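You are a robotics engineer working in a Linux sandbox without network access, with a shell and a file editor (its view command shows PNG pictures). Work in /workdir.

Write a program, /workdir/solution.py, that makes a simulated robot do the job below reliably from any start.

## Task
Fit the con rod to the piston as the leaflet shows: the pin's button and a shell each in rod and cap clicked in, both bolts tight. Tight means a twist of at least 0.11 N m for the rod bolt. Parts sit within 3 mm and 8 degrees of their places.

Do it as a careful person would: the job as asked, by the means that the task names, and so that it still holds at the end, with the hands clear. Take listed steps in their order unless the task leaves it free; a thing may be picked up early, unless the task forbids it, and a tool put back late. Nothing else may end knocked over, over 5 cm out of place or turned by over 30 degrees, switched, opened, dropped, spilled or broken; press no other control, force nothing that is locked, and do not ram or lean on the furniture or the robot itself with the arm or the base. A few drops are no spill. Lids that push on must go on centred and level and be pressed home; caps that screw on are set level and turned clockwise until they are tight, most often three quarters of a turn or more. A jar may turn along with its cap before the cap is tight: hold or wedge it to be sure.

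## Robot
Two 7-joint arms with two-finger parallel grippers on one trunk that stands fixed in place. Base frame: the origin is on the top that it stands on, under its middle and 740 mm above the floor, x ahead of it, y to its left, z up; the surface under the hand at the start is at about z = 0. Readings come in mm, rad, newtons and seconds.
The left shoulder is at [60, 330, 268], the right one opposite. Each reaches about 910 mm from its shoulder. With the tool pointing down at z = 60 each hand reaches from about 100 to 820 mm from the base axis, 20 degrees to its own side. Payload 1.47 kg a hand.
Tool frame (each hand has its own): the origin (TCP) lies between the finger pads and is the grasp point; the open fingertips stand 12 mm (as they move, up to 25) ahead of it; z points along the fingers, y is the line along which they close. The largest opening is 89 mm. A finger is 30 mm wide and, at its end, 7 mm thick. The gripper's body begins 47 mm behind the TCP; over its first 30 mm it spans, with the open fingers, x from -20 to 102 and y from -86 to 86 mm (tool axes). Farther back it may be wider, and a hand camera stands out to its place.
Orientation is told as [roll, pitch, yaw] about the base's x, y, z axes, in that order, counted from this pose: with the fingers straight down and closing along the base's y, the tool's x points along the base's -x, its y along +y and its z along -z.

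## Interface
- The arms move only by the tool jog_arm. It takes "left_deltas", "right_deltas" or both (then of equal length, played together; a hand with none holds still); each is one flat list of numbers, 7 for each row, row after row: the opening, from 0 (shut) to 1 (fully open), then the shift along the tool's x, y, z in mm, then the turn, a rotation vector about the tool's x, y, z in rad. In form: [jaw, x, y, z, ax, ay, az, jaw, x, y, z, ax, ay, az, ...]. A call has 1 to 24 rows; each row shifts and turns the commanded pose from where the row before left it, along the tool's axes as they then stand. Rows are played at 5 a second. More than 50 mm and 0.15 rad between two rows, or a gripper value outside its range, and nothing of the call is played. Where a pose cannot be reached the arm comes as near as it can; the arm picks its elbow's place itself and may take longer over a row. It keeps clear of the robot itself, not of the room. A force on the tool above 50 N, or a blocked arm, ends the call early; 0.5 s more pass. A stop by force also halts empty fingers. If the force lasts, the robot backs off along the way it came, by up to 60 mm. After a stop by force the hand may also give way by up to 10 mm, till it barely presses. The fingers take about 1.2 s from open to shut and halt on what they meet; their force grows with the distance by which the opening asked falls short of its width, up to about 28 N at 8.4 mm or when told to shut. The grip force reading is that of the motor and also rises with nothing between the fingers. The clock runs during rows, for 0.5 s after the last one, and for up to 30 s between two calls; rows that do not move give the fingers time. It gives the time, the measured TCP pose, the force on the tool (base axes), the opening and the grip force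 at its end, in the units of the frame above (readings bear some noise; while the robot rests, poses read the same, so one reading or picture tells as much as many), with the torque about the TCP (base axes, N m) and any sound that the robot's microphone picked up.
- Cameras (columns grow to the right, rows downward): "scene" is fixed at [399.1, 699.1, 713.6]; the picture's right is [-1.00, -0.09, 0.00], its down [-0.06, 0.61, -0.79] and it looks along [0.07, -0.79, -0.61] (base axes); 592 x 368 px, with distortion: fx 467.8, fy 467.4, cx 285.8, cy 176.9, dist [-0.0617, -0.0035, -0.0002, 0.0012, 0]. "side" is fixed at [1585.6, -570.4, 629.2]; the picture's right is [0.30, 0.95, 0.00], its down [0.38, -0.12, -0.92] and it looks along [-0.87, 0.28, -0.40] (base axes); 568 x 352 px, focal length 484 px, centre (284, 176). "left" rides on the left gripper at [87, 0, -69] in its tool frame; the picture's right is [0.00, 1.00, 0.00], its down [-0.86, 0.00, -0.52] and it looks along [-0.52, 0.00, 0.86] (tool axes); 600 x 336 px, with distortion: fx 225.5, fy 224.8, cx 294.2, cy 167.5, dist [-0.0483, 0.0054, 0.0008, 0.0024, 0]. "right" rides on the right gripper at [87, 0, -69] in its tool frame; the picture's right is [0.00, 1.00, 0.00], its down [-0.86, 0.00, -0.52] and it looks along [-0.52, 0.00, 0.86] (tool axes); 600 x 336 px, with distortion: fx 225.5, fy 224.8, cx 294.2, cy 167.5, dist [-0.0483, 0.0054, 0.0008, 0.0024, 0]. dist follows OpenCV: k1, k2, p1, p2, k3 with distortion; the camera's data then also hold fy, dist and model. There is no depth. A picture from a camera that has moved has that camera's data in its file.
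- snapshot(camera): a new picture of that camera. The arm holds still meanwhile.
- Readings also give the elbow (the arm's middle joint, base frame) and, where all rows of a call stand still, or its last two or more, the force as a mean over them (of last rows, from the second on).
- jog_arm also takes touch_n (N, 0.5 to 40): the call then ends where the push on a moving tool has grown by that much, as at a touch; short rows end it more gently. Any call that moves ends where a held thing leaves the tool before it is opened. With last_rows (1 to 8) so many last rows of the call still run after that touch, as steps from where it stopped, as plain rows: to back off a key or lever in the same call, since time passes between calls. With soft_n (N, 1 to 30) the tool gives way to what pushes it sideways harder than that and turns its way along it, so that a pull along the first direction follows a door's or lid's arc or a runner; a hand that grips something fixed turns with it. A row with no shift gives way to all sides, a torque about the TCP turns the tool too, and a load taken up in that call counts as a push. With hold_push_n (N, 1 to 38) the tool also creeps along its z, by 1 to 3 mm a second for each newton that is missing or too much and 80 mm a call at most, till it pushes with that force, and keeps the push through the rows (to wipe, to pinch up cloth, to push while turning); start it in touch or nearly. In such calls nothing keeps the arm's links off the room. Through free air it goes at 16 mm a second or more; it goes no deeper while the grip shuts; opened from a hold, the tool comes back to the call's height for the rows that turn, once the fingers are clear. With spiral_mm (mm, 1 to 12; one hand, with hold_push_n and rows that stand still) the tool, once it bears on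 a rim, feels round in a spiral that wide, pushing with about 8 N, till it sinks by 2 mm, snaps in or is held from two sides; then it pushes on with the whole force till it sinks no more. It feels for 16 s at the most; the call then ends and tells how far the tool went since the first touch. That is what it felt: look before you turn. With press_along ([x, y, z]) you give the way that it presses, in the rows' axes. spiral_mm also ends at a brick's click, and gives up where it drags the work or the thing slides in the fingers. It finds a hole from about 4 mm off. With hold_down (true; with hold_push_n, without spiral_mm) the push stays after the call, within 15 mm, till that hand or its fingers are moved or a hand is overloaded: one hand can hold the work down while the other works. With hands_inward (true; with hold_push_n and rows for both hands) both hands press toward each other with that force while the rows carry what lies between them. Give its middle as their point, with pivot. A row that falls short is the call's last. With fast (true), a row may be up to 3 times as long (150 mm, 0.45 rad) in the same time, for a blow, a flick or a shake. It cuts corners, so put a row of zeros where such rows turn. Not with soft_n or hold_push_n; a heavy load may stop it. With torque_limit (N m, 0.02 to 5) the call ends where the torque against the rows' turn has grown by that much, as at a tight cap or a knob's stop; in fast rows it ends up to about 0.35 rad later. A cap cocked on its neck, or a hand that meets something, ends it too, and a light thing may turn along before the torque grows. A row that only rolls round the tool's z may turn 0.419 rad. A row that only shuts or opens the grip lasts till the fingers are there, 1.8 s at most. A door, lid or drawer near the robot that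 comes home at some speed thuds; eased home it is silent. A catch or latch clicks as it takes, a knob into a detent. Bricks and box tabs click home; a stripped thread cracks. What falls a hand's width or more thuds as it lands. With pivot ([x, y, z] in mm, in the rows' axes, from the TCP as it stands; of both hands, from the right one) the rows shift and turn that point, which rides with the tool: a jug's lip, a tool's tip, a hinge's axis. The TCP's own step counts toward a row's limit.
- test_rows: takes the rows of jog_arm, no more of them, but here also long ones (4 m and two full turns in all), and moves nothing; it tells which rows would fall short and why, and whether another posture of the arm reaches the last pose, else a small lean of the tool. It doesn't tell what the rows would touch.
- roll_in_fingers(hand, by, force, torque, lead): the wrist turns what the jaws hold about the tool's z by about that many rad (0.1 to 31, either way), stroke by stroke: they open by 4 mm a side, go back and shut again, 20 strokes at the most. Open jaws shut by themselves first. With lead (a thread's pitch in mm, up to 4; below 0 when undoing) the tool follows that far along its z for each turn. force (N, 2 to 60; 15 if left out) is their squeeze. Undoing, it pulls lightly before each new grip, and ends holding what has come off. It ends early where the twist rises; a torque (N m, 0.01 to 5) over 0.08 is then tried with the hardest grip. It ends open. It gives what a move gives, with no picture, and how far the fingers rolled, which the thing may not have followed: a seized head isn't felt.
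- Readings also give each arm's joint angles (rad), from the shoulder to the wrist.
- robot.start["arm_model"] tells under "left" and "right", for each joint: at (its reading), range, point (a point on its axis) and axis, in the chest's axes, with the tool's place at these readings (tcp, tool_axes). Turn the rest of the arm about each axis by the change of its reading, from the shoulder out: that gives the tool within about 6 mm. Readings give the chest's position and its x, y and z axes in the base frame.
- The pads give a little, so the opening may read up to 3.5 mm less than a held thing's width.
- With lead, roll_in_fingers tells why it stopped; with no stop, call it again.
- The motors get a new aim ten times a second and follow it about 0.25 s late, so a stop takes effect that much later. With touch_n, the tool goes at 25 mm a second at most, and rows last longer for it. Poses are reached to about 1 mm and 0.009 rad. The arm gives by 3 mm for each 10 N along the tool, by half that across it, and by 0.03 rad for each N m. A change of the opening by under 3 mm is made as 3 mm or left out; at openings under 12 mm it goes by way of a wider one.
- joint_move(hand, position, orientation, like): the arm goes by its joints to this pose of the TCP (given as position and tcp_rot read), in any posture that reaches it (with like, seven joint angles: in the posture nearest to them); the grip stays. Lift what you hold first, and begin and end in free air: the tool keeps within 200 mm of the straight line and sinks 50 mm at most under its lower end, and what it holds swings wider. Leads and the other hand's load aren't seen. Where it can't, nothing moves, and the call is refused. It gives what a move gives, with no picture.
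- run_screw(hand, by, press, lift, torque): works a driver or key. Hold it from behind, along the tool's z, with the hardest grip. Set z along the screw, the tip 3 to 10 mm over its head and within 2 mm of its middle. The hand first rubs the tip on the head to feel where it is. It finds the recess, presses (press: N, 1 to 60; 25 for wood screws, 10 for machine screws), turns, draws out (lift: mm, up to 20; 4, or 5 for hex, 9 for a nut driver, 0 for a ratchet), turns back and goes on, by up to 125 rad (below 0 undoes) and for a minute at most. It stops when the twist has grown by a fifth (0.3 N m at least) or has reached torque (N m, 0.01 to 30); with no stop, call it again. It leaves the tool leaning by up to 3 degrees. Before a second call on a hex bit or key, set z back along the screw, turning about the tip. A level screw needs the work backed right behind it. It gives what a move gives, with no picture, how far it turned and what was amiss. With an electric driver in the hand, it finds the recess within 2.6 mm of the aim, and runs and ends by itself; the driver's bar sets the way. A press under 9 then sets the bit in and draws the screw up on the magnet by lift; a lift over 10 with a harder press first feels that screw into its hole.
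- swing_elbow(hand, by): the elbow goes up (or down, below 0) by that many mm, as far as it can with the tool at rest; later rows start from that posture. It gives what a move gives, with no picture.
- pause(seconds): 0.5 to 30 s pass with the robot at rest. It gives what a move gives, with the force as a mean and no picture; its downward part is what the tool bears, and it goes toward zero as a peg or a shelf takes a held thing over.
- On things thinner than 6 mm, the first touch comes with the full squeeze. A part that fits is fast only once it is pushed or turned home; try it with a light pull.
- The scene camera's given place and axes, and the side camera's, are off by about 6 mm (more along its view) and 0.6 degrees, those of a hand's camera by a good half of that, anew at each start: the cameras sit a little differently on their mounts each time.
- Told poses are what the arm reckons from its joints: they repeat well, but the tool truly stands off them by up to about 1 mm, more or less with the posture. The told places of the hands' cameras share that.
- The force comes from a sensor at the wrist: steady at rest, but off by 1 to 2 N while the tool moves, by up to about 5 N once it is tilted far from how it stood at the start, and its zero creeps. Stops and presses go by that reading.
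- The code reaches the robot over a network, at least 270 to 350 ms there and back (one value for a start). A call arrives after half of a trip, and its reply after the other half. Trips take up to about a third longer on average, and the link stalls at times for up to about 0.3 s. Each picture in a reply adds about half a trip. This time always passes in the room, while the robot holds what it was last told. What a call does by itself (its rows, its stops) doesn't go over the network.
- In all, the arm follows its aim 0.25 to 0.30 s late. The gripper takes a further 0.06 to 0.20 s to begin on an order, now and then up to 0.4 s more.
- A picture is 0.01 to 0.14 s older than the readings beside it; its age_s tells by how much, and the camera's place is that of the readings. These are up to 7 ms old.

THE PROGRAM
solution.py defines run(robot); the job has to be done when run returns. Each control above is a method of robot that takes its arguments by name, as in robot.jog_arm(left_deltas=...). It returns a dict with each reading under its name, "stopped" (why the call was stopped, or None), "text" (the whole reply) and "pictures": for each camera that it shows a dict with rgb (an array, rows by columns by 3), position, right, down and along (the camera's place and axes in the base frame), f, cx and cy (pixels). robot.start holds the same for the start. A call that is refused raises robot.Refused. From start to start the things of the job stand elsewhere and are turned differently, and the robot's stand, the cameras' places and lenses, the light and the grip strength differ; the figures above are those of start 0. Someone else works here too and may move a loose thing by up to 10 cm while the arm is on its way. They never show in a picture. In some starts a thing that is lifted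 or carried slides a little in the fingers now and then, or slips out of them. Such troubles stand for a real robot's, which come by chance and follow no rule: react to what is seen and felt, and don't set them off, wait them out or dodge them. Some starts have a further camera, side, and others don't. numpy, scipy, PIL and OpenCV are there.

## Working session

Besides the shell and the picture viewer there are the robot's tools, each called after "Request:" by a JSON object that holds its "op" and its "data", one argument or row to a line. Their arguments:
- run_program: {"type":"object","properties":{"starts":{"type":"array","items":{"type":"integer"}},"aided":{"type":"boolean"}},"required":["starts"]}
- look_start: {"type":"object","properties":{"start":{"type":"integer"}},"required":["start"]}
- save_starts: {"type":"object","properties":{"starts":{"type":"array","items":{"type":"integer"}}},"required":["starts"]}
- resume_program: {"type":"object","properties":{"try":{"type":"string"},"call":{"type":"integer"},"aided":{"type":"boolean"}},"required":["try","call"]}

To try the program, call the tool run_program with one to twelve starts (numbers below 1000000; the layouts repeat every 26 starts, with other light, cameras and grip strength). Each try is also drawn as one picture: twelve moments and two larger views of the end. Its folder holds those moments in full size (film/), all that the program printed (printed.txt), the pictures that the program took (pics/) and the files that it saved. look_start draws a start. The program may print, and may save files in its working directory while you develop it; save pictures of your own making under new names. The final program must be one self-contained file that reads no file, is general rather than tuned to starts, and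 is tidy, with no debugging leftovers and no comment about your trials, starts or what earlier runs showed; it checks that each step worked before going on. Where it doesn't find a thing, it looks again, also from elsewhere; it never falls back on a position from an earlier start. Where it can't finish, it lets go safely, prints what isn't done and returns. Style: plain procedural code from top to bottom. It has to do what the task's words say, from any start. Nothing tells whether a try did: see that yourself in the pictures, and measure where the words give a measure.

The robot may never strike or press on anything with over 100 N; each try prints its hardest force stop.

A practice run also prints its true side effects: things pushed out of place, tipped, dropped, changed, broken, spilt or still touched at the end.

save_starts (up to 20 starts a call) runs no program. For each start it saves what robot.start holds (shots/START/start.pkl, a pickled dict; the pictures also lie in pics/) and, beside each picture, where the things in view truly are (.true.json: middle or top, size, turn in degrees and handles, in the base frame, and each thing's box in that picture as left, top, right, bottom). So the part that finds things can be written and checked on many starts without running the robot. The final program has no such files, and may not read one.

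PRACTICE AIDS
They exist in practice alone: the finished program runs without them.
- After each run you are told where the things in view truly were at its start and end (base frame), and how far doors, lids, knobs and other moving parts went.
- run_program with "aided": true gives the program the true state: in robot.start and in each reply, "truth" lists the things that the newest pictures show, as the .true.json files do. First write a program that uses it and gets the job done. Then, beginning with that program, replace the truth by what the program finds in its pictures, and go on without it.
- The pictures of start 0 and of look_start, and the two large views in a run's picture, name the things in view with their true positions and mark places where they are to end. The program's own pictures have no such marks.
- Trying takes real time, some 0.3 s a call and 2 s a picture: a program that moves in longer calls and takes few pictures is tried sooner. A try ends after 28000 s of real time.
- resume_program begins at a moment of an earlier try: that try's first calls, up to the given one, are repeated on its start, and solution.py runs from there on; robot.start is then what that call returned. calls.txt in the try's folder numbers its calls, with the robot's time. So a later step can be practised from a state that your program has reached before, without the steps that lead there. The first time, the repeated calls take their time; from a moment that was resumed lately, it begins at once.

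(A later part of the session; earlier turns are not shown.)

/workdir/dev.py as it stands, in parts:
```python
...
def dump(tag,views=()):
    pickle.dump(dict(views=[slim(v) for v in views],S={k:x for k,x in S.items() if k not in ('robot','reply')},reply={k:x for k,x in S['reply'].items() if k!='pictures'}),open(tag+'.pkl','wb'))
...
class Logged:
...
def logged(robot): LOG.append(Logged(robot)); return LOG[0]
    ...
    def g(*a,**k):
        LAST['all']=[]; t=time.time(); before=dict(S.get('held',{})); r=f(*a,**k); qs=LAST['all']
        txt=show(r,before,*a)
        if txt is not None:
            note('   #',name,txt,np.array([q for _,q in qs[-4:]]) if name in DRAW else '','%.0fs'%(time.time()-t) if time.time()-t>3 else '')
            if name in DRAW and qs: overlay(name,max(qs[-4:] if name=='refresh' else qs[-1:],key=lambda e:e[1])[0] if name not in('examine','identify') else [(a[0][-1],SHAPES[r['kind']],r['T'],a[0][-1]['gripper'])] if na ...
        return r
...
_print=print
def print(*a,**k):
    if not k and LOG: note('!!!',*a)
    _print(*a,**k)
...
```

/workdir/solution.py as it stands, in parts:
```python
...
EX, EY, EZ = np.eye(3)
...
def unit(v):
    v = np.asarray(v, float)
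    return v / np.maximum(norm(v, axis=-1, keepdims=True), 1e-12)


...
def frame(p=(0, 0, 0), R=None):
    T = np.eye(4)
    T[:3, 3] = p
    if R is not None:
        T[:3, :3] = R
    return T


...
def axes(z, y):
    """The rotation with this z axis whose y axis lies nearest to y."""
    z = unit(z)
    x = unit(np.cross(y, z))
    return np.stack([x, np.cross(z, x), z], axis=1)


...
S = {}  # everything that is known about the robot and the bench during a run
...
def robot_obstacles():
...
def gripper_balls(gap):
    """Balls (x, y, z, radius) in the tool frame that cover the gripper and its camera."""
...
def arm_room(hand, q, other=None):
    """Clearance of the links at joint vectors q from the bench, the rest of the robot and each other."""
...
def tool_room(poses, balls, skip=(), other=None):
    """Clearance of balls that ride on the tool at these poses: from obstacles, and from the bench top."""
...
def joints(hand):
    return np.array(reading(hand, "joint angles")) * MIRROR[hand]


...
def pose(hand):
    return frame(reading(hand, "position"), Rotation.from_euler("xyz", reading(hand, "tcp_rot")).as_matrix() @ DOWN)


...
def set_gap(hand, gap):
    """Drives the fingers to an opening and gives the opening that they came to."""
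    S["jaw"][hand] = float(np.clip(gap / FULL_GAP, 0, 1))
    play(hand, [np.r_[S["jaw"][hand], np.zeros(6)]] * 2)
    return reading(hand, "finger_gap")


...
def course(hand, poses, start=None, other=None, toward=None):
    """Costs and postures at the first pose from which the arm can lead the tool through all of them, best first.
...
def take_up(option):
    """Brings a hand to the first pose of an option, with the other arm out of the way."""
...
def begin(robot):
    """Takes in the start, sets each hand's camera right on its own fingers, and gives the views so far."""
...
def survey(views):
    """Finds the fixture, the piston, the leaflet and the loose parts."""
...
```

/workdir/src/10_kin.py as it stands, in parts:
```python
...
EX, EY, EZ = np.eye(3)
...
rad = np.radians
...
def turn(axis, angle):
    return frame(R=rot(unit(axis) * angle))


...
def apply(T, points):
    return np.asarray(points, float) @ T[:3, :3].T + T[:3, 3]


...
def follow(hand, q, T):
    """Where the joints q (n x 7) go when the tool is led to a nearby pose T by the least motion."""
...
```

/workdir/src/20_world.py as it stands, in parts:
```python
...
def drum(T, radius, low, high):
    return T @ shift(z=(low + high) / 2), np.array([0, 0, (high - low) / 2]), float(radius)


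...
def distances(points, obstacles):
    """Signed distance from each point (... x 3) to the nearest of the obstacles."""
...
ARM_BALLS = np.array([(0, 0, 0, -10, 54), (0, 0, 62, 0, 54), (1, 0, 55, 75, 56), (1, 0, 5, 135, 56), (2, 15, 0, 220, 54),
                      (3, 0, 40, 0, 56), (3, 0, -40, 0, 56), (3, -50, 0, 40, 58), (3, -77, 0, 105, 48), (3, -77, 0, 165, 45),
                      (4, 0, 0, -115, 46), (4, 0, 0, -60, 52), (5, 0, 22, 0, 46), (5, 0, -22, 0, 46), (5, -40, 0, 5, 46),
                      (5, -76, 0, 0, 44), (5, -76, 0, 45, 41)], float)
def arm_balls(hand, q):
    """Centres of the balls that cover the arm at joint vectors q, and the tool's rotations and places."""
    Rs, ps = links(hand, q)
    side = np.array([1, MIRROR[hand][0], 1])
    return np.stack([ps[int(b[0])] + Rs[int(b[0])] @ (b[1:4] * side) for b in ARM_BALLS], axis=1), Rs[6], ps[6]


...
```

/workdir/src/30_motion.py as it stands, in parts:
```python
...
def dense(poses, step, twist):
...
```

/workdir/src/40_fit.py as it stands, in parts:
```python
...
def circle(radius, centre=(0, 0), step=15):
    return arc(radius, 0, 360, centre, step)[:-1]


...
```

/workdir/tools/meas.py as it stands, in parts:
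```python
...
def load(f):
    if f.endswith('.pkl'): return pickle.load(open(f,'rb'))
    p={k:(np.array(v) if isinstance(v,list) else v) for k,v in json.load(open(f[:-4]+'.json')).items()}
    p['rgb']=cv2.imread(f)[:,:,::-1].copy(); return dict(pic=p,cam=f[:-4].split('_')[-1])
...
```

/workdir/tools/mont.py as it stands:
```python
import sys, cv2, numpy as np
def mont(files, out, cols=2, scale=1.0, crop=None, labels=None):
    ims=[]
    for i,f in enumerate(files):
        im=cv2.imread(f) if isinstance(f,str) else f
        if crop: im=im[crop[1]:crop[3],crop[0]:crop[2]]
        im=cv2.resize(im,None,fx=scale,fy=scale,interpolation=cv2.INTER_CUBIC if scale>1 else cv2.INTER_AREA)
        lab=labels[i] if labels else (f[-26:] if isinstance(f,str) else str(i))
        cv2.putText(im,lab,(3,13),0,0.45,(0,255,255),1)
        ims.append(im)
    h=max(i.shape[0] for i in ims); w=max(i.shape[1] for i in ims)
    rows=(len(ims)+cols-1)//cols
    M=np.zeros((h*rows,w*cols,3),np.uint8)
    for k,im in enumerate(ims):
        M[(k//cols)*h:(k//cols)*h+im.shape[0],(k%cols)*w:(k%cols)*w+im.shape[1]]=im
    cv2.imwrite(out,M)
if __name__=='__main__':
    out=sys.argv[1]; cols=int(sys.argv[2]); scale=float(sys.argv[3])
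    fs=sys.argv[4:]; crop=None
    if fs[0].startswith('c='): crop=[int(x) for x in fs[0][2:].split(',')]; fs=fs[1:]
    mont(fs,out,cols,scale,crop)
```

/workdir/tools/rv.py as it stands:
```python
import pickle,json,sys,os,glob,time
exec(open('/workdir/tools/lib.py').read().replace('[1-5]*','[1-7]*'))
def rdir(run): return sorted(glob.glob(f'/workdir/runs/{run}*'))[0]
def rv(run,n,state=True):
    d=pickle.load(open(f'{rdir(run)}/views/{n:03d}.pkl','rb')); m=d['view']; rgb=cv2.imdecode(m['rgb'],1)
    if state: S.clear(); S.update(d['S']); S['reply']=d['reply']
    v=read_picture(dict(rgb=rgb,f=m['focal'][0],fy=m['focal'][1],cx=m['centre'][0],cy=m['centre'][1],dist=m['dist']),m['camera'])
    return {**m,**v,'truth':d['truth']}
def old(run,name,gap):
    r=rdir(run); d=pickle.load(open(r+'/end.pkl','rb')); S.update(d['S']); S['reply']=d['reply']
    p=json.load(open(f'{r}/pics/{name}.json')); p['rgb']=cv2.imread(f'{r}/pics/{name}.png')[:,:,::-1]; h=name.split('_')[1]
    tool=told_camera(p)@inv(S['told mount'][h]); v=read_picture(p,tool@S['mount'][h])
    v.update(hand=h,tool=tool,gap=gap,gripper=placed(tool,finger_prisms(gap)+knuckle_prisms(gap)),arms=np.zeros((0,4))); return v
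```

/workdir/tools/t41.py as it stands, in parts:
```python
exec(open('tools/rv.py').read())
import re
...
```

```bash
cd /workdir && python3 tools/mont.py /tmp/m.png 2 1.3 shots/15/pics/000_scene.png shots/23/pics/000_scene.png runs/033_start15/film/06*.png runs/033_start23/film/11*.png; grep -n "BORE_HEIGHT *=\|SPLIT_HEIGHT *=\|BORE_HEIGHT," src/*.py | head -3; cat src/45_shapes.py
```

```text
src/45_shapes.py:8:BORE_HEIGHT, SPLIT_HEIGHT, BOLT_SPAN, CAP_HEIGHT = 54.0, 194.0, 34.0, 34.0


# ----------------------------------------------------------------------------------------------
# The things of the job. Rod, cap and shells have their origin in the middle of the big end, with
# x through the bolts and z as they stand when fitted; round parts have z along their axis.
# The fixture's x runs through its posts and its y along the piston's bore, the way the pin goes in.
# ----------------------------------------------------------------------------------------------
BORE_HEIGHT, SPLIT_HEIGHT, BOLT_SPAN, CAP_HEIGHT = 54.0, 194.0, 34.0, 34.0
SIDES = (-1, 1)
HALF_TURN, UPSIDE_DOWN = turn(EZ, np.pi), turn(EX, np.pi)
ON_SIDE = turn(EX, np.pi / 2)


def half_ring(outer, inner, half_width, side):
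    return prism(ALONG_Y, -half_width, half_width, np.r_[arc(outer, 0, 180 * side, step=10), arc(inner, 180 * side, 0, step=10)])


def finger_prisms(gap):
    y, z = gap / 2, tip(gap)
    return [part for s in SIDES for part in (cuboid((-14.6, 14.6), (s * y, s * (y + 2)), (z - 38.1, z - 0.8)),
                                             cuboid((-16.1, 16.1), (s * (y + 2), s * (y + 6.9)), (z - 38.3, z)),
                                             cuboid((-7.9, 7.9), (s * (y + 6.9), s * (y + 14)), (z - 58, z - 11.2)))]


def knuckle_prisms(gap):
    y, z = gap / 2 + 11, tip(gap) - 48
    return [prism(ALONG_X, -16, 16, [(s * (y - 12), z + 4), (s * (y - 5), z + 10), (s * (y + 7), z + 10), (s * (y + 50), z - 25),
                                     (s * 50, -75), (0, -75), (0, -45)]) for s in SIDES]


def fixture_prisms():
    found = [cuboid((-95.2, 95.2), (-56.3, 56.3), (0, 9.7)), tube(9.7, 21.6, 50, 42.5)]
    for s in SIDES:
        found += [tube(9.7, 11.8, 7.9, 0, (s * 82, t * 43)) for t in SIDES]
        found += [cuboid((s * 56.8, s * 70.7), (-15.8, 15.8), (9.7, 170.6)), cuboid((s * 29.6, s * 56.8), (-15.8, 15.8), (163.1, 170.6)),
                  cuboid((s * 46.9, s * 72), (-16, 16), (170.6, 184.6))]
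        found += [cuboid((s * 34, s * 42.8), (t * 12.6, t * 16), (170.6, 184.6)) for t in SIDES]
    return found


def piston_prisms():
    bosses = [prism(ALONG_Y, s * 13, s * 33.3, circle(18, (0, BORE_HEIGHT)), circle(12.6, (0, BORE_HEIGHT))) for s in SIDES]
    skirts = [prism(np.eye(4), 34, 78, np.r_[arc(42, a - 50, a + 50, step=10), arc(38, a + 50, a - 50, step=10)]) for a in (0, 180)]
    return [tube(12, 34, 42), *bosses, *skirts, prism(ALONG_Y, -41, -33.3, circle(12, (0, BORE_HEIGHT)))]


def rod_prisms():
    found = [half_ring(32.5, 25.4, 12, -1), prism(ALONG_Y, -11, 11, circle(17.5, (0, -140)), circle(12.6, (0, -140))),
             prism(ALONG_Y, -3, 3, [(-11.2, -30), (11.2, -30), (6.1, -125), (-6.1, -125)])]
    for s in SIDES:
        found += [tube(-22, -6, 8.3, 4, (s * BOLT_SPAN, 0)), tube(-6, 0, 8.3, 6.6, (s * BOLT_SPAN, 0)),
                  prism(ALONG_Y, -7, 7, [(s * 15.5, -28), (s * 11.2, -28), (s * 6.1, -128), (s * 10.4, -128)])]
    return found


def cap_prisms():
    return [half_ring(32.5, 25.4, 12, 1)] + [tube(low, high, 8.3, bore, (s * BOLT_SPAN, 0))
                                             for s in SIDES for low, high, bore in ((0, 10, 6.7), (10, CAP_HEIGHT, 4.3))]


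def leaflet_prisms():
    board = prism(ALONG_X, -210, 210, [(-96, 0), (-94, 0), (96, 264), (94, 265)])
    return [board, cuboid((-210, 210), (-96, 96), (0, 2)), prism(ALONG_X, -110, 110, [(-94, 0), (96, 0), (96, 264)])]


SHELL = [half_ring(25.1, 22.5, 11, -1)]
PRISMS = {"fixture": fixture_prisms(), "piston": piston_prisms(), "rod": rod_prisms(), "cap": cap_prisms(),
          "lined cap": cap_prisms() + placed(UPSIDE_DOWN, SHELL), "copper shell": SHELL, "bright shell": SHELL,
          "pin": [tube(-31.3, 31.3, 11.9, 6.3)], "button": [tube(0, 12, 5.5), tube(12, 20, 11.9)], "dowel": [tube(-8, 8, 6, 4)],
          "bolt": [tube(-47.7, 0, 3.8), tube(0, 2, 8.2), tube(2, 13.8, 7.6)], "leaflet": leaflet_prisms()}
SHAPES = {kind: shape(prisms, {"fixture": 2.0, "leaflet": 6.0}.get(kind, 0.8)) for kind, prisms in PRISMS.items()}

# How each part can lie on the bench: its pose, the turn about the vertical after which it looks the same (0 if round),
# and how much less likely that is than the way it is laid out.
SHELL_RESTS = [(shift(z=25.1), 180, 0), (shift(z=11) @ ON_SIDE, 360, 1), (UPSIDE_DOWN, 180, 1)]
CAP_RESTS = [(shift(z=CAP_HEIGHT) @ UPSIDE_DOWN, 180, 0), (shift(z=12) @ ON_SIDE, 360, 1), (np.eye(4), 180, 1)]
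RESTS = {"rod": [(shift(z=12) @ ON_SIDE @ shift(z=79), 360, 0)],
         "pin": [(shift(z=26) @ ON_SIDE, 180, 0), (shift(z=12) @ ON_SIDE, 180, 0), (shift(z=31.5), 0, 1)],
         "button": [(np.eye(4), 0, 0), (shift(z=20) @ UPSIDE_DOWN, 0, 0.3), (shift(z=9.5) @ turn(EX, rad(57)) @ shift(z=-10), 360, 0.3),
                    (shift(z=12) @ ON_SIDE @ shift(z=-12), 360, 1)],
         "dowel": [(shift(z=8), 0, 0), (shift(z=6) @ ON_SIDE, 180, 1)],
         "copper shell": SHELL_RESTS, "bright shell": SHELL_RESTS, "cap": CAP_RESTS, "lined cap": CAP_RESTS,
         "bolt": [(shift(z=6.4) @ turn(EX, rad(85)) @ shift(z=17), 360, 0)]}
MIDDLE = {kind: (SHAPES[kind]["edges"][:, 0].min(axis=0) + SHAPES[kind]["edges"][:, 0].max(axis=0)) / 2 for kind in RESTS}
# How red each part looks and how bright beside the mat, as logarithms.
TINTS = {"rod": (0, -0.3), "cap": (0, -0.4), "lined cap": (0, -0.25), "pin": (0, 0.15), "button": (0, 0.4), "dowel": (-0.12, -0.45),
         "copper shell": (0.38, -0.3), "bright shell": (0, 0.05), "bolt": (-0.1, -0.8)}
```

View /tmp/m.png

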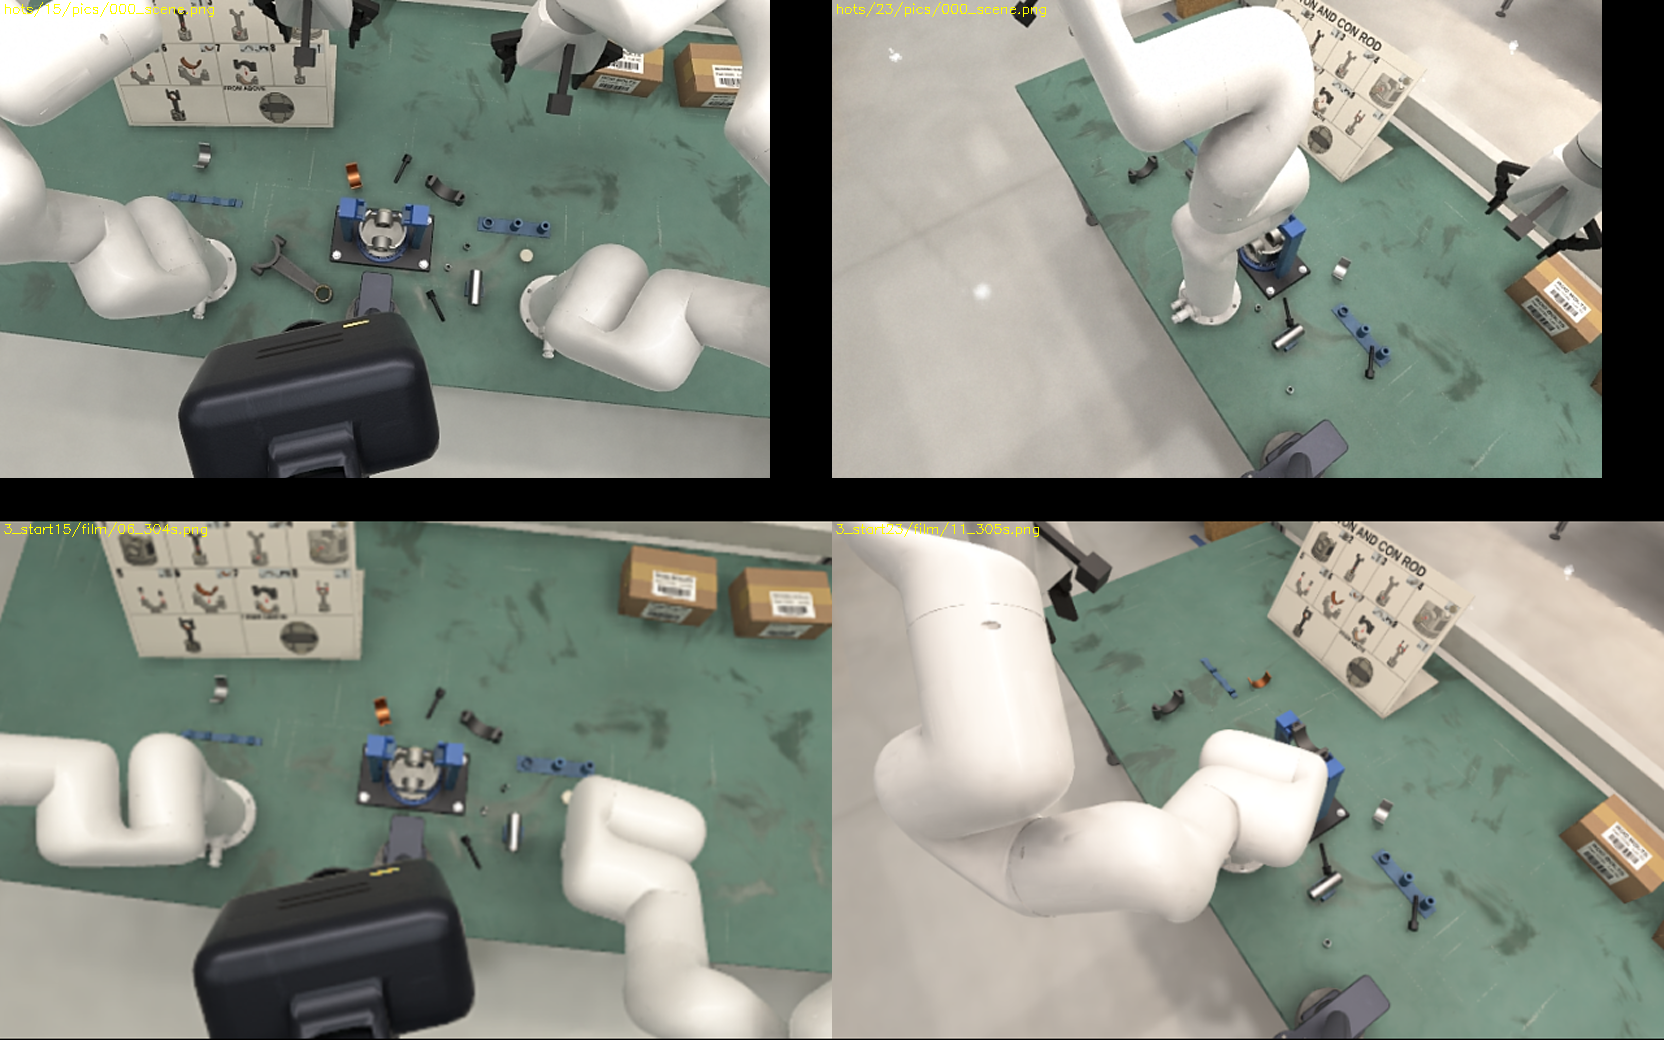

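```bash
cd /workdir && cat src/[1-7]*.py dev.py > solution.py && cat >> solution.py <<'E'
def run(robot):
    lr=logged(robot); survey(begin(lr)); out=[]; shown=0
    rng=np.random.default_rng(1)
    jobs=[]
    for hand,target in (('right',(40,0,70)),('left',(40,0,70)),('right',(60,-330,70)),('left',(60,-330,70))):
        target=np.array(target,float); n=0
        for trial in range(300):
            z=unit((rng.uniform(-1,0.3),rng.uniform(-1,1),rng.uniform(-1,-0.1))); R=axes(z,rng.normal(size=3))
            T=frame(target*[1,1,0]+(190,0,170)-60*z*[0,1,0],R); T2=frame(target+(95,0,0)-40*z*[0,1,0],R)
            if tool_room([T],gripper_balls(40))[0][0]<40: continue
            saved=S['obstacles']; S['obstacles']=robot_obstacles(); c,q=course(hand,[T,T2]); S['obstacles']=saved
            if not len(q) or c[0]>4: continue
            q=q[arm_room(hand,q)>15]
            if not len(q): continue
            try: take_up(dict(hand=hand,postures=q))
            except Trouble: continue
            gap=set_gap(hand,(0,24,24,40)[n%4]); here=pose(hand)
            for k in range(14):
                goal=target+(rng.uniform(-20,30),rng.uniform(-45,45),rng.uniform(-45,70))
                via=goal+130*unit(unit(rng.normal(size=3)*[1,1,0.4])*0.7+EX-0.5*z); via[2]=max(via[2],30)
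                rows=[np.r_[S['jaw'][hand],(b-a)@here[:3,:3],0,0,0] for a,b in ((here[:3,3],via),(via,goal))]
                r=robot.test_rows(**{hand+'_deltas':np.ravel(rows).tolist()})
                if shown<4: _print({k:v for k,v in r.items() if k!='pictures'}); shown+=1
                out.append(dict(hand=hand,here=here,q=joints(hand),gap=gap,via=via,goal=goal,text=r['text']))
            n+=1; pickle.dump(out,open('probe.pkl','wb'))
            if n>=(9 if target[1]==0 else 5): break
E
```

```text
(no output)
```

Request:
{"op": "run_program", "data": {
  "starts": [5],
  "aided": true
}}

```text
start 5: the program ran to its end; ended at 554 s after 618 calls; force stops 0; side effects: none; picture: runs/034_start5/film.png
truly, at the start (base frame, mm): con rod middle [642.0, -225.0, 12.0], turned 45.0 degrees; gudgeon pin middle [312.0, 0.0, 26.0], turned 135.0 degrees; rod cap middle [345.0, -321.0, 17.0], turned 172.0 degrees; ring dowel middle [370.0, -31.0, 8.0], turned 153.0 degrees; ring dowel middle [203.0, 47.0, 8.0], turned 76.0 degrees; pin button middle [272.0, -98.0, 10.0], turned 55.0 degrees; copper bearing shell middle [391.0, -408.0, 13.0], turned 142.0 degrees; bright bearing shell middle [514.0, -89.0, 13.0], turned 100.0 degrees; rod bolt middle [205.0, 130.0, 6.0], turned 89.0 degrees; rod bolt middle [201.0, -157.0, 6.0], turned -97.0 degrees; slipper piston middle [382.0, -184.0, 45.0], turned 135.0 degrees; leaflet middle [398.0, -631.0, 133.0], turned 129.0 degrees
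truly, at the end (base frame, mm): con rod middle [642.0, -225.0, 12.0], turned 45.0 degrees; gudgeon pin middle [312.0, 0.0, 26.0], turned 135.0 degrees; rod cap middle [345.0, -321.0, 17.0], turned 172.0 degrees; ring dowel middle [370.0, -31.0, 8.0], turned 153.0 degrees; ring dowel middle [203.0, 47.0, 8.0], turned 76.0 degrees; pin button middle [272.0, -98.0, 10.0], turned 55.0 degrees; copper bearing shell middle [391.0, -408.0, 13.0], turned 142.0 degrees; bright bearing shell middle [514.0, -89.0, 13.0], turned 100.0 degrees; rod bolt middle [205.0, 130.0, 6.0], turned 89.0 degrees; rod bolt middle [201.0, -157.0, 6.0], turned -97.0 degrees; slipper piston middle [382.0, -184.0, 45.0], turned 135.0 degrees; leaflet middle [398.0, -631.0, 133.0], turned 129.0 degrees
25.0], 'yaw': 142.0, 'tilt': 0, 'foot_top_z': [0.0, 25.0]}, {'name': 'bright bearing shell', 'centre': [514.0, -89.0, 13.0], 'size': [50.0, 22.0, 25.0], 'yaw': 100.0, 'tilt': 0, 'foot_top_z': [0.0, 25.0]}, {'name': 'rod bolt', 'centre': [205.0, 130.0, 6.0], 'size': [16.0, 16.0, 62.0], 'yaw': 89.0, 'tilt': 85, 'foot_top_z': [-6.0, 19.0]}, {'name': 'rod bolt', 'centre': [201.0, -157.0, 6.0], 'size': [16.0, 16.0, 62.0], 'yaw': -97.0, 'tilt': 85, 'foot_top_z': [-6.0, 19.0]}, {'name': 'slipper piston', 'centre': [382.0, -184.0, 45.0], 'size': [84.0, 66.0, 84.0], 'yaw': 135.0, 'tilt': 90, 'foot_top_z': [12.0, 78.0]}]}
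{'stopped': None, 'text': "right hand would fall short: row 2 (row 2: the arm would meet the robot's body; short by 15.0 mm and 0.0 rad; no clear posture reaches the last pose from here)", 'right hand would fall short': "row 2 (row 2: the arm would meet the robot's body; short by 15.0 mm and 0.0 rad; no clear posture reaches the last pose from here)", 'truth': [{'name': 'con rod', 'centre': [642.0, -225.0, 12.0], 'size': [85.0, 24.0, 158.0], 'yaw': 45.0, 'tilt': 90, 'foot_top_z': [0.0, 24.0]}, {'name': 'gudgeon pin', 'centre': [312.0, 0.0, 26.0], 'size': [24.0, 24.0, 64.0], 'yaw': 135.0, 'tilt': 90, 'foot_top_z': [13.0, 39.0]}, {'name': 'rod cap', 'centre': [345.0, -321.0, 17.0], 'size': [85.0, 24.0, 34.0], 'yaw': 172.0, 'tilt': 0, 'foot_top_z': [0.0, 34.0]}, {'name': 'ring dowel', 'centre': [370.0, -31.0, 8.0], 'size': [12.0, 11.0, 16.0], 'yaw': 153.0, 'tilt': 0, 'foot_top_z': [0.0, 16.0]}, {'name': 'ring dowel', 'centre': [203.0, 47.0, 8.0], 'size': [12.0, 11.0, 16.0], 'yaw': 76.0, 'tilt': 0, 'foot_top_z': [0.0, 16.0]}, {'name': 'pin button', 'centre': [272.0, -98.0, 10.0], 'size': [24.0, 24.0, 20.0], 'yaw': 55.0, 'tilt': 0, 'foot_top_z': [0.0, 20.0]}, {'name': 'copper bearing shell', 'centre': [391.0, -408.0, 13.0], 'size': [50.0, 22.0, 25.0], 'yaw': 142.0, 'tilt': 0, 'foot_top_z': [0.0, 25.0]}, {'name': 'bright bearing shell', 'centre': [514.0, -89.0, 13.0], 'size': [50.0, 22.0, 25.0], 'yaw': 100.0, 'tilt': 0, 'foot_top_z': [0.0, 25.0]}, {'name': 'rod bolt', 'centre': [205.0, 130.0, 6.0], 'size': [16.0, 16.0, 62.0], 'yaw': 89.0, 'tilt': 85, 'foot_top_z': [-6.0, 19.0]}, {'name': 'rod bolt', 'centre': [201.0, -157.0, 6.0], 'size': [16.0, 16.0, 62.0], 'yaw': -97.0, 'tilt': 85, 'foot_top_z': [-6.0, 19.0]}, {'name': 'slipper piston', 'centre': [382.0, -184.0, 45.0], 'size':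 [84.0, 66.0, 84.0], 'yaw': 135.0, 'tilt': 90, 'foot_top_z': [12.0, 78.0]}]}
```

```bash
cd /workdir && cat > tools/t42.py <<'E'
exec(open('tools/rv.py').read())
import re,collections
D=pickle.load(open('runs/034_start5/probe.pkl','rb')); S['obstacles']=robot_obstacles()
print(len(D),collections.Counter(re.sub(r'[\d.]+ (mm|rad)','#',d['text'])[5:130] for d in D).most_common(8))
rows=[]
for d in D:
    t=d['text']; h=d['hand']
    if 'row 1' in t: continue
    m=re.search(r'short by ([\d.]+) mm and ([\d.]+)',t); short=float(m.group(1)) if m else 0
    if m and ('robot' not in t or float(m.group(2))>0.01): continue
    p=d['goal']+short*unit(d['via']-d['goal']); T=frame(p,d['here'][:3,:3]); q=d['q'][None]
    for X in dense([d['here'],frame(d['via'],T[:3,:3]),T],15,.1): q,_=follow(h,q,X)
    c,R,_=arm_balls(h,q); g=gripper_balls(d['gap']); best=[]
    for name,sol in robot_obstacles().items():
        for k,s in enumerate(sol):
            a=distances(c[0],[s])-ARM_BALLS[:,4]; b=distances(apply(T,g[:,:3]),[s])-g[:,3]
            best+=[(a[3:].min(),name[:5]+str(k),'arm%d'%(a[3:].argmin()+3)),(b.min(),name[:5]+str(k),str(g[b.argmin()].round().astype(int).tolist()))]
    gaps=cdist(apply(T,g[:,:3]),c[0][:10])-g[:,3:]-ARM_BALLS[:10,4]; best.append((gaps.min(),'self',''))
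    best.sort(); rows.append((bool(m),best[0][1],round(best[0][0]),best[0][2],best[1][1],round(best[1][0]),round(short),T,d['gap']))
pickle.dump(rows,open('/tmp/probe.pkl','wb'))
for name in sorted({r[1] for r in rows}):
    print(name,'stopped',sorted(r[2] for r in rows if r[0] and r[1]==name),'\n   free',sorted(r[2] for r in rows if not r[0] and r[1]==name))
E
python3 tools/t42.py
```

```text
392 [(" hand would fall short: row 2 (row 2: the arm would meet the robot's body; short by # and #; no clear posture reaches the las", 137), ("hand would fall short: row 2 (row 2: the arm would meet the robot's body; short by # and #; no clear posture reaches the last", 129), (' row is in reach', 80), (" hand would fall short: row 1, 2 (row 1: the arm would meet the robot's body; short by # and #; no clear posture reaches the ", 19), ('hand would fall short: row 2 (row 2: the arm would meet the other arm; short by # and #; no clear posture reaches the last po', 9), (' hand would fall short: row 1, 2 (row 1: the arm would meet the other arm; short by # and #; no clear posture reaches the las', 8), ("hand would fall short: row 1, 2 (row 1: the arm would meet the robot's body; short by # and #; no clear posture reaches the l", 5), ('hand would fall short: row 1, 2 (row 1: the arm is stretched; short by # and #; no clear posture reaches the last pose from h', 2)]
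left 1 stopped [27] 
   free []
mast0 stopped [6, 7, 7, 8, 8, 8, 8, 8, 9, 9, 9, 9, 10, 10, 10, 10, 11, 11, 11] 
   free [3]
mast1 stopped [-1] 
   free [6]
mast2 stopped [-30, -29, -29, -27, -27, -23, -22, -21, -20, -19, -18, -18, -17, -17, -17, -17, -16, -16, -16, -16, -16, -16, -16, -16, -16, -16, -16, -16, -15, -15, -15, -15, -15, -15, -15, -15, -15, -15, -15, -15, -15, -15, -15, -15, -15, -14, -14, -14, -14, -14, -14, -14, -14, -13, -13, -13, -13, -13, -13, -13, -13, -13, -13, -13, -13, -13, -12, -12, -12, -12, -11, -11, -11, -11, -11, -11, -11, -11, -11, -10, -10, -10, -10, -10, -9, -9, -9, -9, -8, -7, -7, -7, -7, -7, -6, -6, -6, -6, -6, -5, -5, -5, -5, -5, -4, -4, -4, -4, -4, -4, -2, -1, -1, 0, 1, 1, 1, 1, 1, 3, 3, 3, 3, 4, 4, 5, 6, 7, 7, 7, 21] 
   free [-28, -22, -21, -18, -18, -18, -17, -17, -17, -16, -16, -16, -16, -15, -15, -15, -15, -15, -15, -14, -14, -14, -14, -14, -14, -14, -13, -13, -12, -12, -12, -12, -11, -11, -11, -11, -11, -9, -9, -8, -8, -8, -8, -8, -7, -7, -7, -7, -6, -6, -5, -5, -5, -3, -3, -3, -2, -2, -2, -2, -1, -1, -1, 0, 0, 1, 1, 2, 3, 3, 3, 5, 5, 5, 5, 8, 11]
mast3 stopped [-4, -4, -3, -3, -2, -1, 16] 
   free [3]
right0 stopped [16, 18, 21, 21, 22, 23, 24, 28, 28, 30, 30, 33] 
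   free []
right1 stopped [18, 20, 20, 21, 22, 22, 22, 22, 23, 23, 23, 23, 24, 25, 25, 25, 25, 25, 25, 25, 25, 26, 26, 26, 27, 27, 27, 27, 27, 27, 27, 27, 27, 27, 27, 27, 27, 28, 28, 28, 28, 28, 28, 28, 28, 28, 29, 29, 29, 29, 29, 29, 29, 30, 31, 31, 32, 32, 32, 33, 33, 33, 34, 34, 35, 35, 36, 36, 36, 36, 36, 36, 37, 37, 37, 37, 37, 38, 38, 38, 38, 38, 39, 39, 39, 39, 39, 39, 39, 39, 40, 40] 
   free []
self stopped [11, 16, 19, 21] 
   free []
```

```bash
cd /workdir && cat > tools/t43.py <<'E'
exec(open('tools/rv.py').read())
rows=[r for r in pickle.load(open('/tmp/probe.pkl','rb')) if r[1].startswith('mast')]
from scipy.optimize import minimize
P=[(r[0],apply(r[7],gripper_balls(r[8])[:,:3]),gripper_balls(r[8])[:,3],r[6]) for r in rows]
def gaps(x):
    ax=frame((x[0],0,100))@turn(EY,rad(x[1]))
    return np.array([(distances(p,[drum(ax,0.01,-200,900)])-r).min() for _,p,r,_ in P])
st=np.array([p[0] for p in P])
def loss(x):
    g=gaps(x)-x[2]; return np.sum(np.maximum(-g,0)**2)+np.sum(np.maximum(g[st]-14,0)**2)+0.02*np.sum((g[st]-7)**2)
for x0 in ([-8,0,50],[-8,-13,45],[-20,-13,60]):
    r=minimize(loss,x0,method='Nelder-Mead'); g=gaps(r.x); print(r.x.round(1),round(r.fun),np.percentile(g[st],[0,5,25,50,75,95,100]).round(),np.percentile(g[~st],[0,5,25]).round())
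print(sorted({p[3] for p in P})[:30])
ax=frame((r.x[0],0,100))@turn(EY,rad(r.x[1]))
Z=np.array([p[(distances(p,[drum(ax,0.01,-200,900)])-rr).argmin(),2] for _,p,rr,_ in P])
for lo in range(0,260,30):
    k=st&(Z>=lo)&(Z<lo+30)
    if k.any(): print(lo,k.sum(),np.percentile(g[k],[0,25,50,75,100]).round())
E
python3 tools/t43.py
```

```text
[-51.8   0.   70.1] 58698 [ 31.  44.  67.  79.  95. 107. 159.] [28. 44. 66.]
[-202.6  -16.8  152. ] 0 [159. 159. 159. 159. 159. 159. 159.] [158. 159. 159.]
[-223.   -30.7  152. ] 0 [159. 159. 159. 159. 159. 159. 159.] [159. 159. 159.]
[0, 4, 5, 7, 8, 9, 11, 12, 14, 15, 18, 19, 20, 22, 23, 24, 26, 27, 28, 30, 31, 32, 33, 34, 35, 37, 38, 39, 41, 42]
60 5 [159. 159. 159. 159. 159.]
90 14 [159. 159. 159. 159. 159.]
120 16 [159. 159. 159. 159. 159.]
150 29 [159. 159. 159. 159. 159.]
180 47 [159. 159. 159. 159. 159.]
210 25 [159. 159. 159. 159. 159.]
240 17 [159. 159. 159. 159. 159.]
```

```bash
cd /workdir && sed -i 's/        for k,s in enumerate(sol):/        for k,s in enumerate(sol):\n            if name=="mast" and k==2: continue/' tools/t42.py && python3 tools/t42.py | tail -n +2; cat > tools/t43.py <<'E'
exec(open('tools/rv.py').read())
rows=[r for r in pickle.load(open('/tmp/probe.pkl','rb')) if r[1].startswith('mast')]
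import cv2
im=np.full((700,1400,3),255,np.uint8)
for r in rows:
    g=gripper_balls(r[8]); p=apply(r[7],g[:,:3]); d=np.hypot(p[:,0]+8,p[:,1])-g[:,3]; i=d.argmin()
    if r[0]:
        u=unit(np.r_[p[i,0]+8,p[i,1],0]); c=p[i]-u*g[i,3]
        cv2.circle(im,(int(350+3*c[0]),int(650-2.5*c[2])),3,(0,0,255),-1); cv2.circle(im,(int(1000+3*c[0]),int(350-3*c[1])),3,(int(c[2]),0,255-int(c[2])),-1)
for x in range(-100,101,20): cv2.putText(im,str(x),(340+3*x,690),0,.4,(0,0,0)); cv2.putText(im,str(x),(990+3*x,690),0,.4,(0,0,0)); cv2.putText(im,str(x),(660,355-3*x),0,.4,(0,0,0))
for z in range(0,251,25): cv2.putText(im,str(z),(5,int(655-2.5*z)),0,.4,(0,0,0))
cv2.imwrite('/tmp/m.png',im)
E
python3 tools/t43.py
```

```text
left 1 stopped [27] 
   free []
mast0 stopped [3, 6, 6, 6, 6, 6, 6, 7, 7, 7, 7, 8, 8, 8, 8, 8, 8, 8, 8, 8, 8, 9, 9, 9, 9, 9, 9, 9, 9, 9, 9, 9, 9, 10, 10, 10, 10, 10, 10, 10, 10, 10, 10, 10, 10, 11, 11, 11, 11, 11] 
   free [3, 4, 5, 7, 9, 10, 10]
mast1 stopped [-6, -4, -4, -3, -3, -2, -2, -2, -2, -2, -1, -1, -1, -1, -1, -1, -1, -1, -1, -1, -1, 0, 0, 0, 0, 0, 0, 0, 0, 0, 0, 0, 0, 0, 0, 0, 0, 1, 1, 1, 1, 1, 1, 1, 1, 2, 2, 2, 2, 2, 2, 2, 3, 3, 3, 3, 4, 4, 4, 4, 4, 4, 4, 4, 5, 6, 7, 8, 8, 8, 8, 9, 11] 
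   free [-1, 0, 0, 1, 1, 2, 2, 3, 3, 3, 3, 3, 4, 4, 4, 6, 6, 6, 6, 7, 7, 7, 7, 7, 7, 9, 10, 11, 11, 11, 11, 13, 16, 18, 18, 21, 22, 26, 27, 27, 28, 28, 29, 31, 33]
mast3 stopped [-4, -4, -4, -3, -3, -3, -2, -2, -1, 0, 1, 1, 1, 5, 5, 5, 5, 6, 6, 6, 6, 6, 6, 6, 7, 9, 9, 10, 10, 11, 11, 11, 16] 
   free [-5, -1, 1, 3, 3, 3, 3, 4, 4, 6, 7, 9, 9, 10, 10, 12, 13, 14, 14, 15, 17, 19, 19, 20, 23, 24, 29, 30]
right0 stopped [16, 18, 19, 21, 21, 22, 23, 24, 28, 28, 30, 30, 32, 33] 
   free []
right1 stopped [18, 20, 20, 21, 22, 22, 22, 22, 23, 23, 23, 23, 24, 25, 25, 25, 25, 25, 25, 25, 25, 26, 26, 26, 27, 27, 27, 27, 27, 27, 27, 27, 27, 27, 27, 27, 27, 28, 28, 28, 28, 28, 28, 28, 28, 28, 29, 29, 29, 29, 29, 29, 29, 30, 31, 31, 32, 32, 32, 33, 33, 33, 34, 34, 35, 35, 36, 36, 36, 36, 36, 36, 37, 37, 37, 37, 37, 38, 38, 38, 38, 38, 39, 39, 39, 39, 39, 39, 39, 39, 40, 40] 
   free []
self stopped [11, 16, 19, 21] 
   free []
```

View /tmp/m.png

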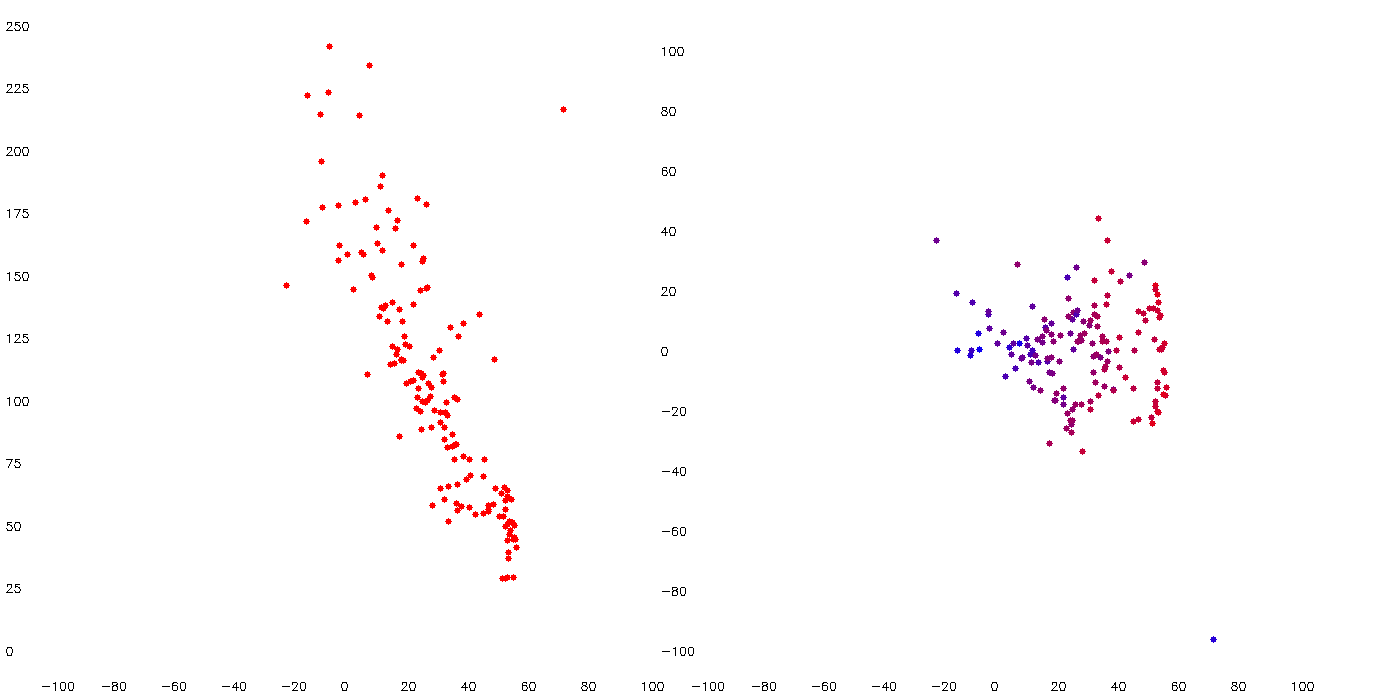

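```bash
cd /workdir && cat > tools/t43.py <<'E'
exec(open('tools/rv.py').read())
rows=[r for r in pickle.load(open('/tmp/probe.pkl','rb')) if r[1].startswith('right') and r[0]]
out=[]
for r in rows:
    g=gripper_balls(r[8]); p=apply(r[7],g[:,:3]); d=np.hypot(p[:,0]-60,p[:,1]+330)-g[:,3]; i=d.argmin()
    out.append((p[i,2],d[i],g[i,3],g[i,2]))
out=np.array(out)
for lo in range(0,260,25):
    k=(out[:,0]>=lo)&(out[:,0]<lo+25)
    if k.any(): print(lo,np.sort(out[k,1]).round().astype(int))
for r in np.unique(out[:,2]): print('ball',r,np.sort(out[out[:,2]==r,1]).round().astype(int))
E
python3 tools/t43.py; python3 - <<'E'
import pickle,numpy as np
for r in ('033_start11','033_start15','033_start19','033_start21','033_start23'):
    S=pickle.load(open(f'/workdir/runs/{r}/end.pkl','rb'))['S']; print(r,S['F'][:3,3].round(1),[(p['kind'],p['rest'],p['T'][:3,3].round().tolist()) for p in S['loose']])
E
```

```text
25 [78 79 80 80 81 82 83 84 84 85 86 86]
50 [79 79 80 80 81 82 82 83 83 83 84 84 85 85 86 86 86 86 86 87 87]
75 [70 77 78 80 81 83 83 83 84 84 84 85 85 85 85 86 86 86]
100 [65 69 70 71 72 72 74 74 74 74 74 74 74 75 75 75 75 75 76 76 78 80]
125 [70 72 72 72 72 72 73 73 73 74 74 74 74 75 75 75 76 76 76 76 76]
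150 [69 69 69 70 72 74 74 75 79]
175 [67 67 68]
ball 3.2 [69 69 69 70 70 70 71 72 72 72 72 72 72 72 72 73 73 73 74 74 74 74 74 74 74 74 74 74 74 74 74 75 75 75 75 75 75 75 75 75 76 76 76 76 76 76 76 77 78 78 78 79 79 79 80 80
 80 80 80 80 81 81 81 82 82 82 83 83 83 83 83 83 83 84 84 84 84 84 84 84 85 85 85 85 85 85 85 86 86 86 86 86 86 86 86 86 86 87 87]
ball 15.0 [65 69]
ball 16.0 [70]
ball 17.0 [67 67 68 79]
033_start11 [ 210.1 -250.2    0. ] [('cap', 0, [316.0, -220.0, 34.0]), ('dowel', 0, [27.0, -530.0, 8.0]), ('bolt', 0, [422.0, -409.0, 7.0]), ('bolt', 0, [306.0, -414.0, 8.0]), ('copper shell', 0, [297.0, 17.0, 25.0]), ('bright shell', 0, [220.0, 102.0, 25.0]), ('button', 0, [286.0, -645.0, -1.0]), ('dowel', 0, [191.0, -606.0, 8.0])]
033_start15 [158.6   0.4   0. ] [('cap', 0, [265.0, -109.0, 35.0]), ('bolt', 0, [56.0, -103.0, 8.0]), ('button', 0, [153.0, -271.0, -0.0]), ('bolt', 0, [321.0, -27.0, 8.0]), ('copper shell', 0, [274.0, 68.0, 25.0]), ('bright shell', 0, [284.0, 373.0, 26.0]), ('dowel', 0, [159.0, -160.0, 8.0]), ('dowel', 0, [115.0, -128.0, 8.0])]
033_start19 [209.9 -49.8   0. ] [('cap', 0, [352.0, -3.0, 34.0]), ('bolt', 0, [347.0, -296.0, 8.0]), ('bolt', 0, [416.0, -187.0, 7.0]), ('bright shell', 0, [303.0, 127.0, 25.0]), ('copper shell', 0, [102.0, 9.0, 25.0]), ('dowel', 0, [151.0, -400.0, 8.0]), ('dowel', 0, [295.0, -216.0, 8.0])]
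033_start21 [209.7 250.    0. ] [('bolt', 0, [260.0, 106.0, 8.0]), ('bolt', 0, [27.0, 222.0, 7.0]), ('copper shell', 0, [242.0, 457.0, 25.0]), ('bright shell', 0, [115.0, 764.0, 25.0]), ('button', 0, [468.0, 114.0, -1.0]), ('dowel', 0, [342.0, 216.0, 8.0]), ('dowel', 0, [75.0, -47.0, 8.0])]
033_start23 [210.5 350.2   0. ] [('copper shell', 0, [318.0, 634.0, 25.0]), ('button', 0, [92.0, 458.0, -0.0]), ('cap', 0, [106.0, 685.0, 34.0]), ('bolt', 0, [223.0, 39.0, 8.0]), ('bright shell', 0, [317.0, 221.0, 25.0]), ('bolt', 0, [162.0, 201.0, 8.0]), ('dowel', 0, [77.0, 95.0, 8.0]), ('dowel', 0, [124.0, 253.0, 8.0])]
```

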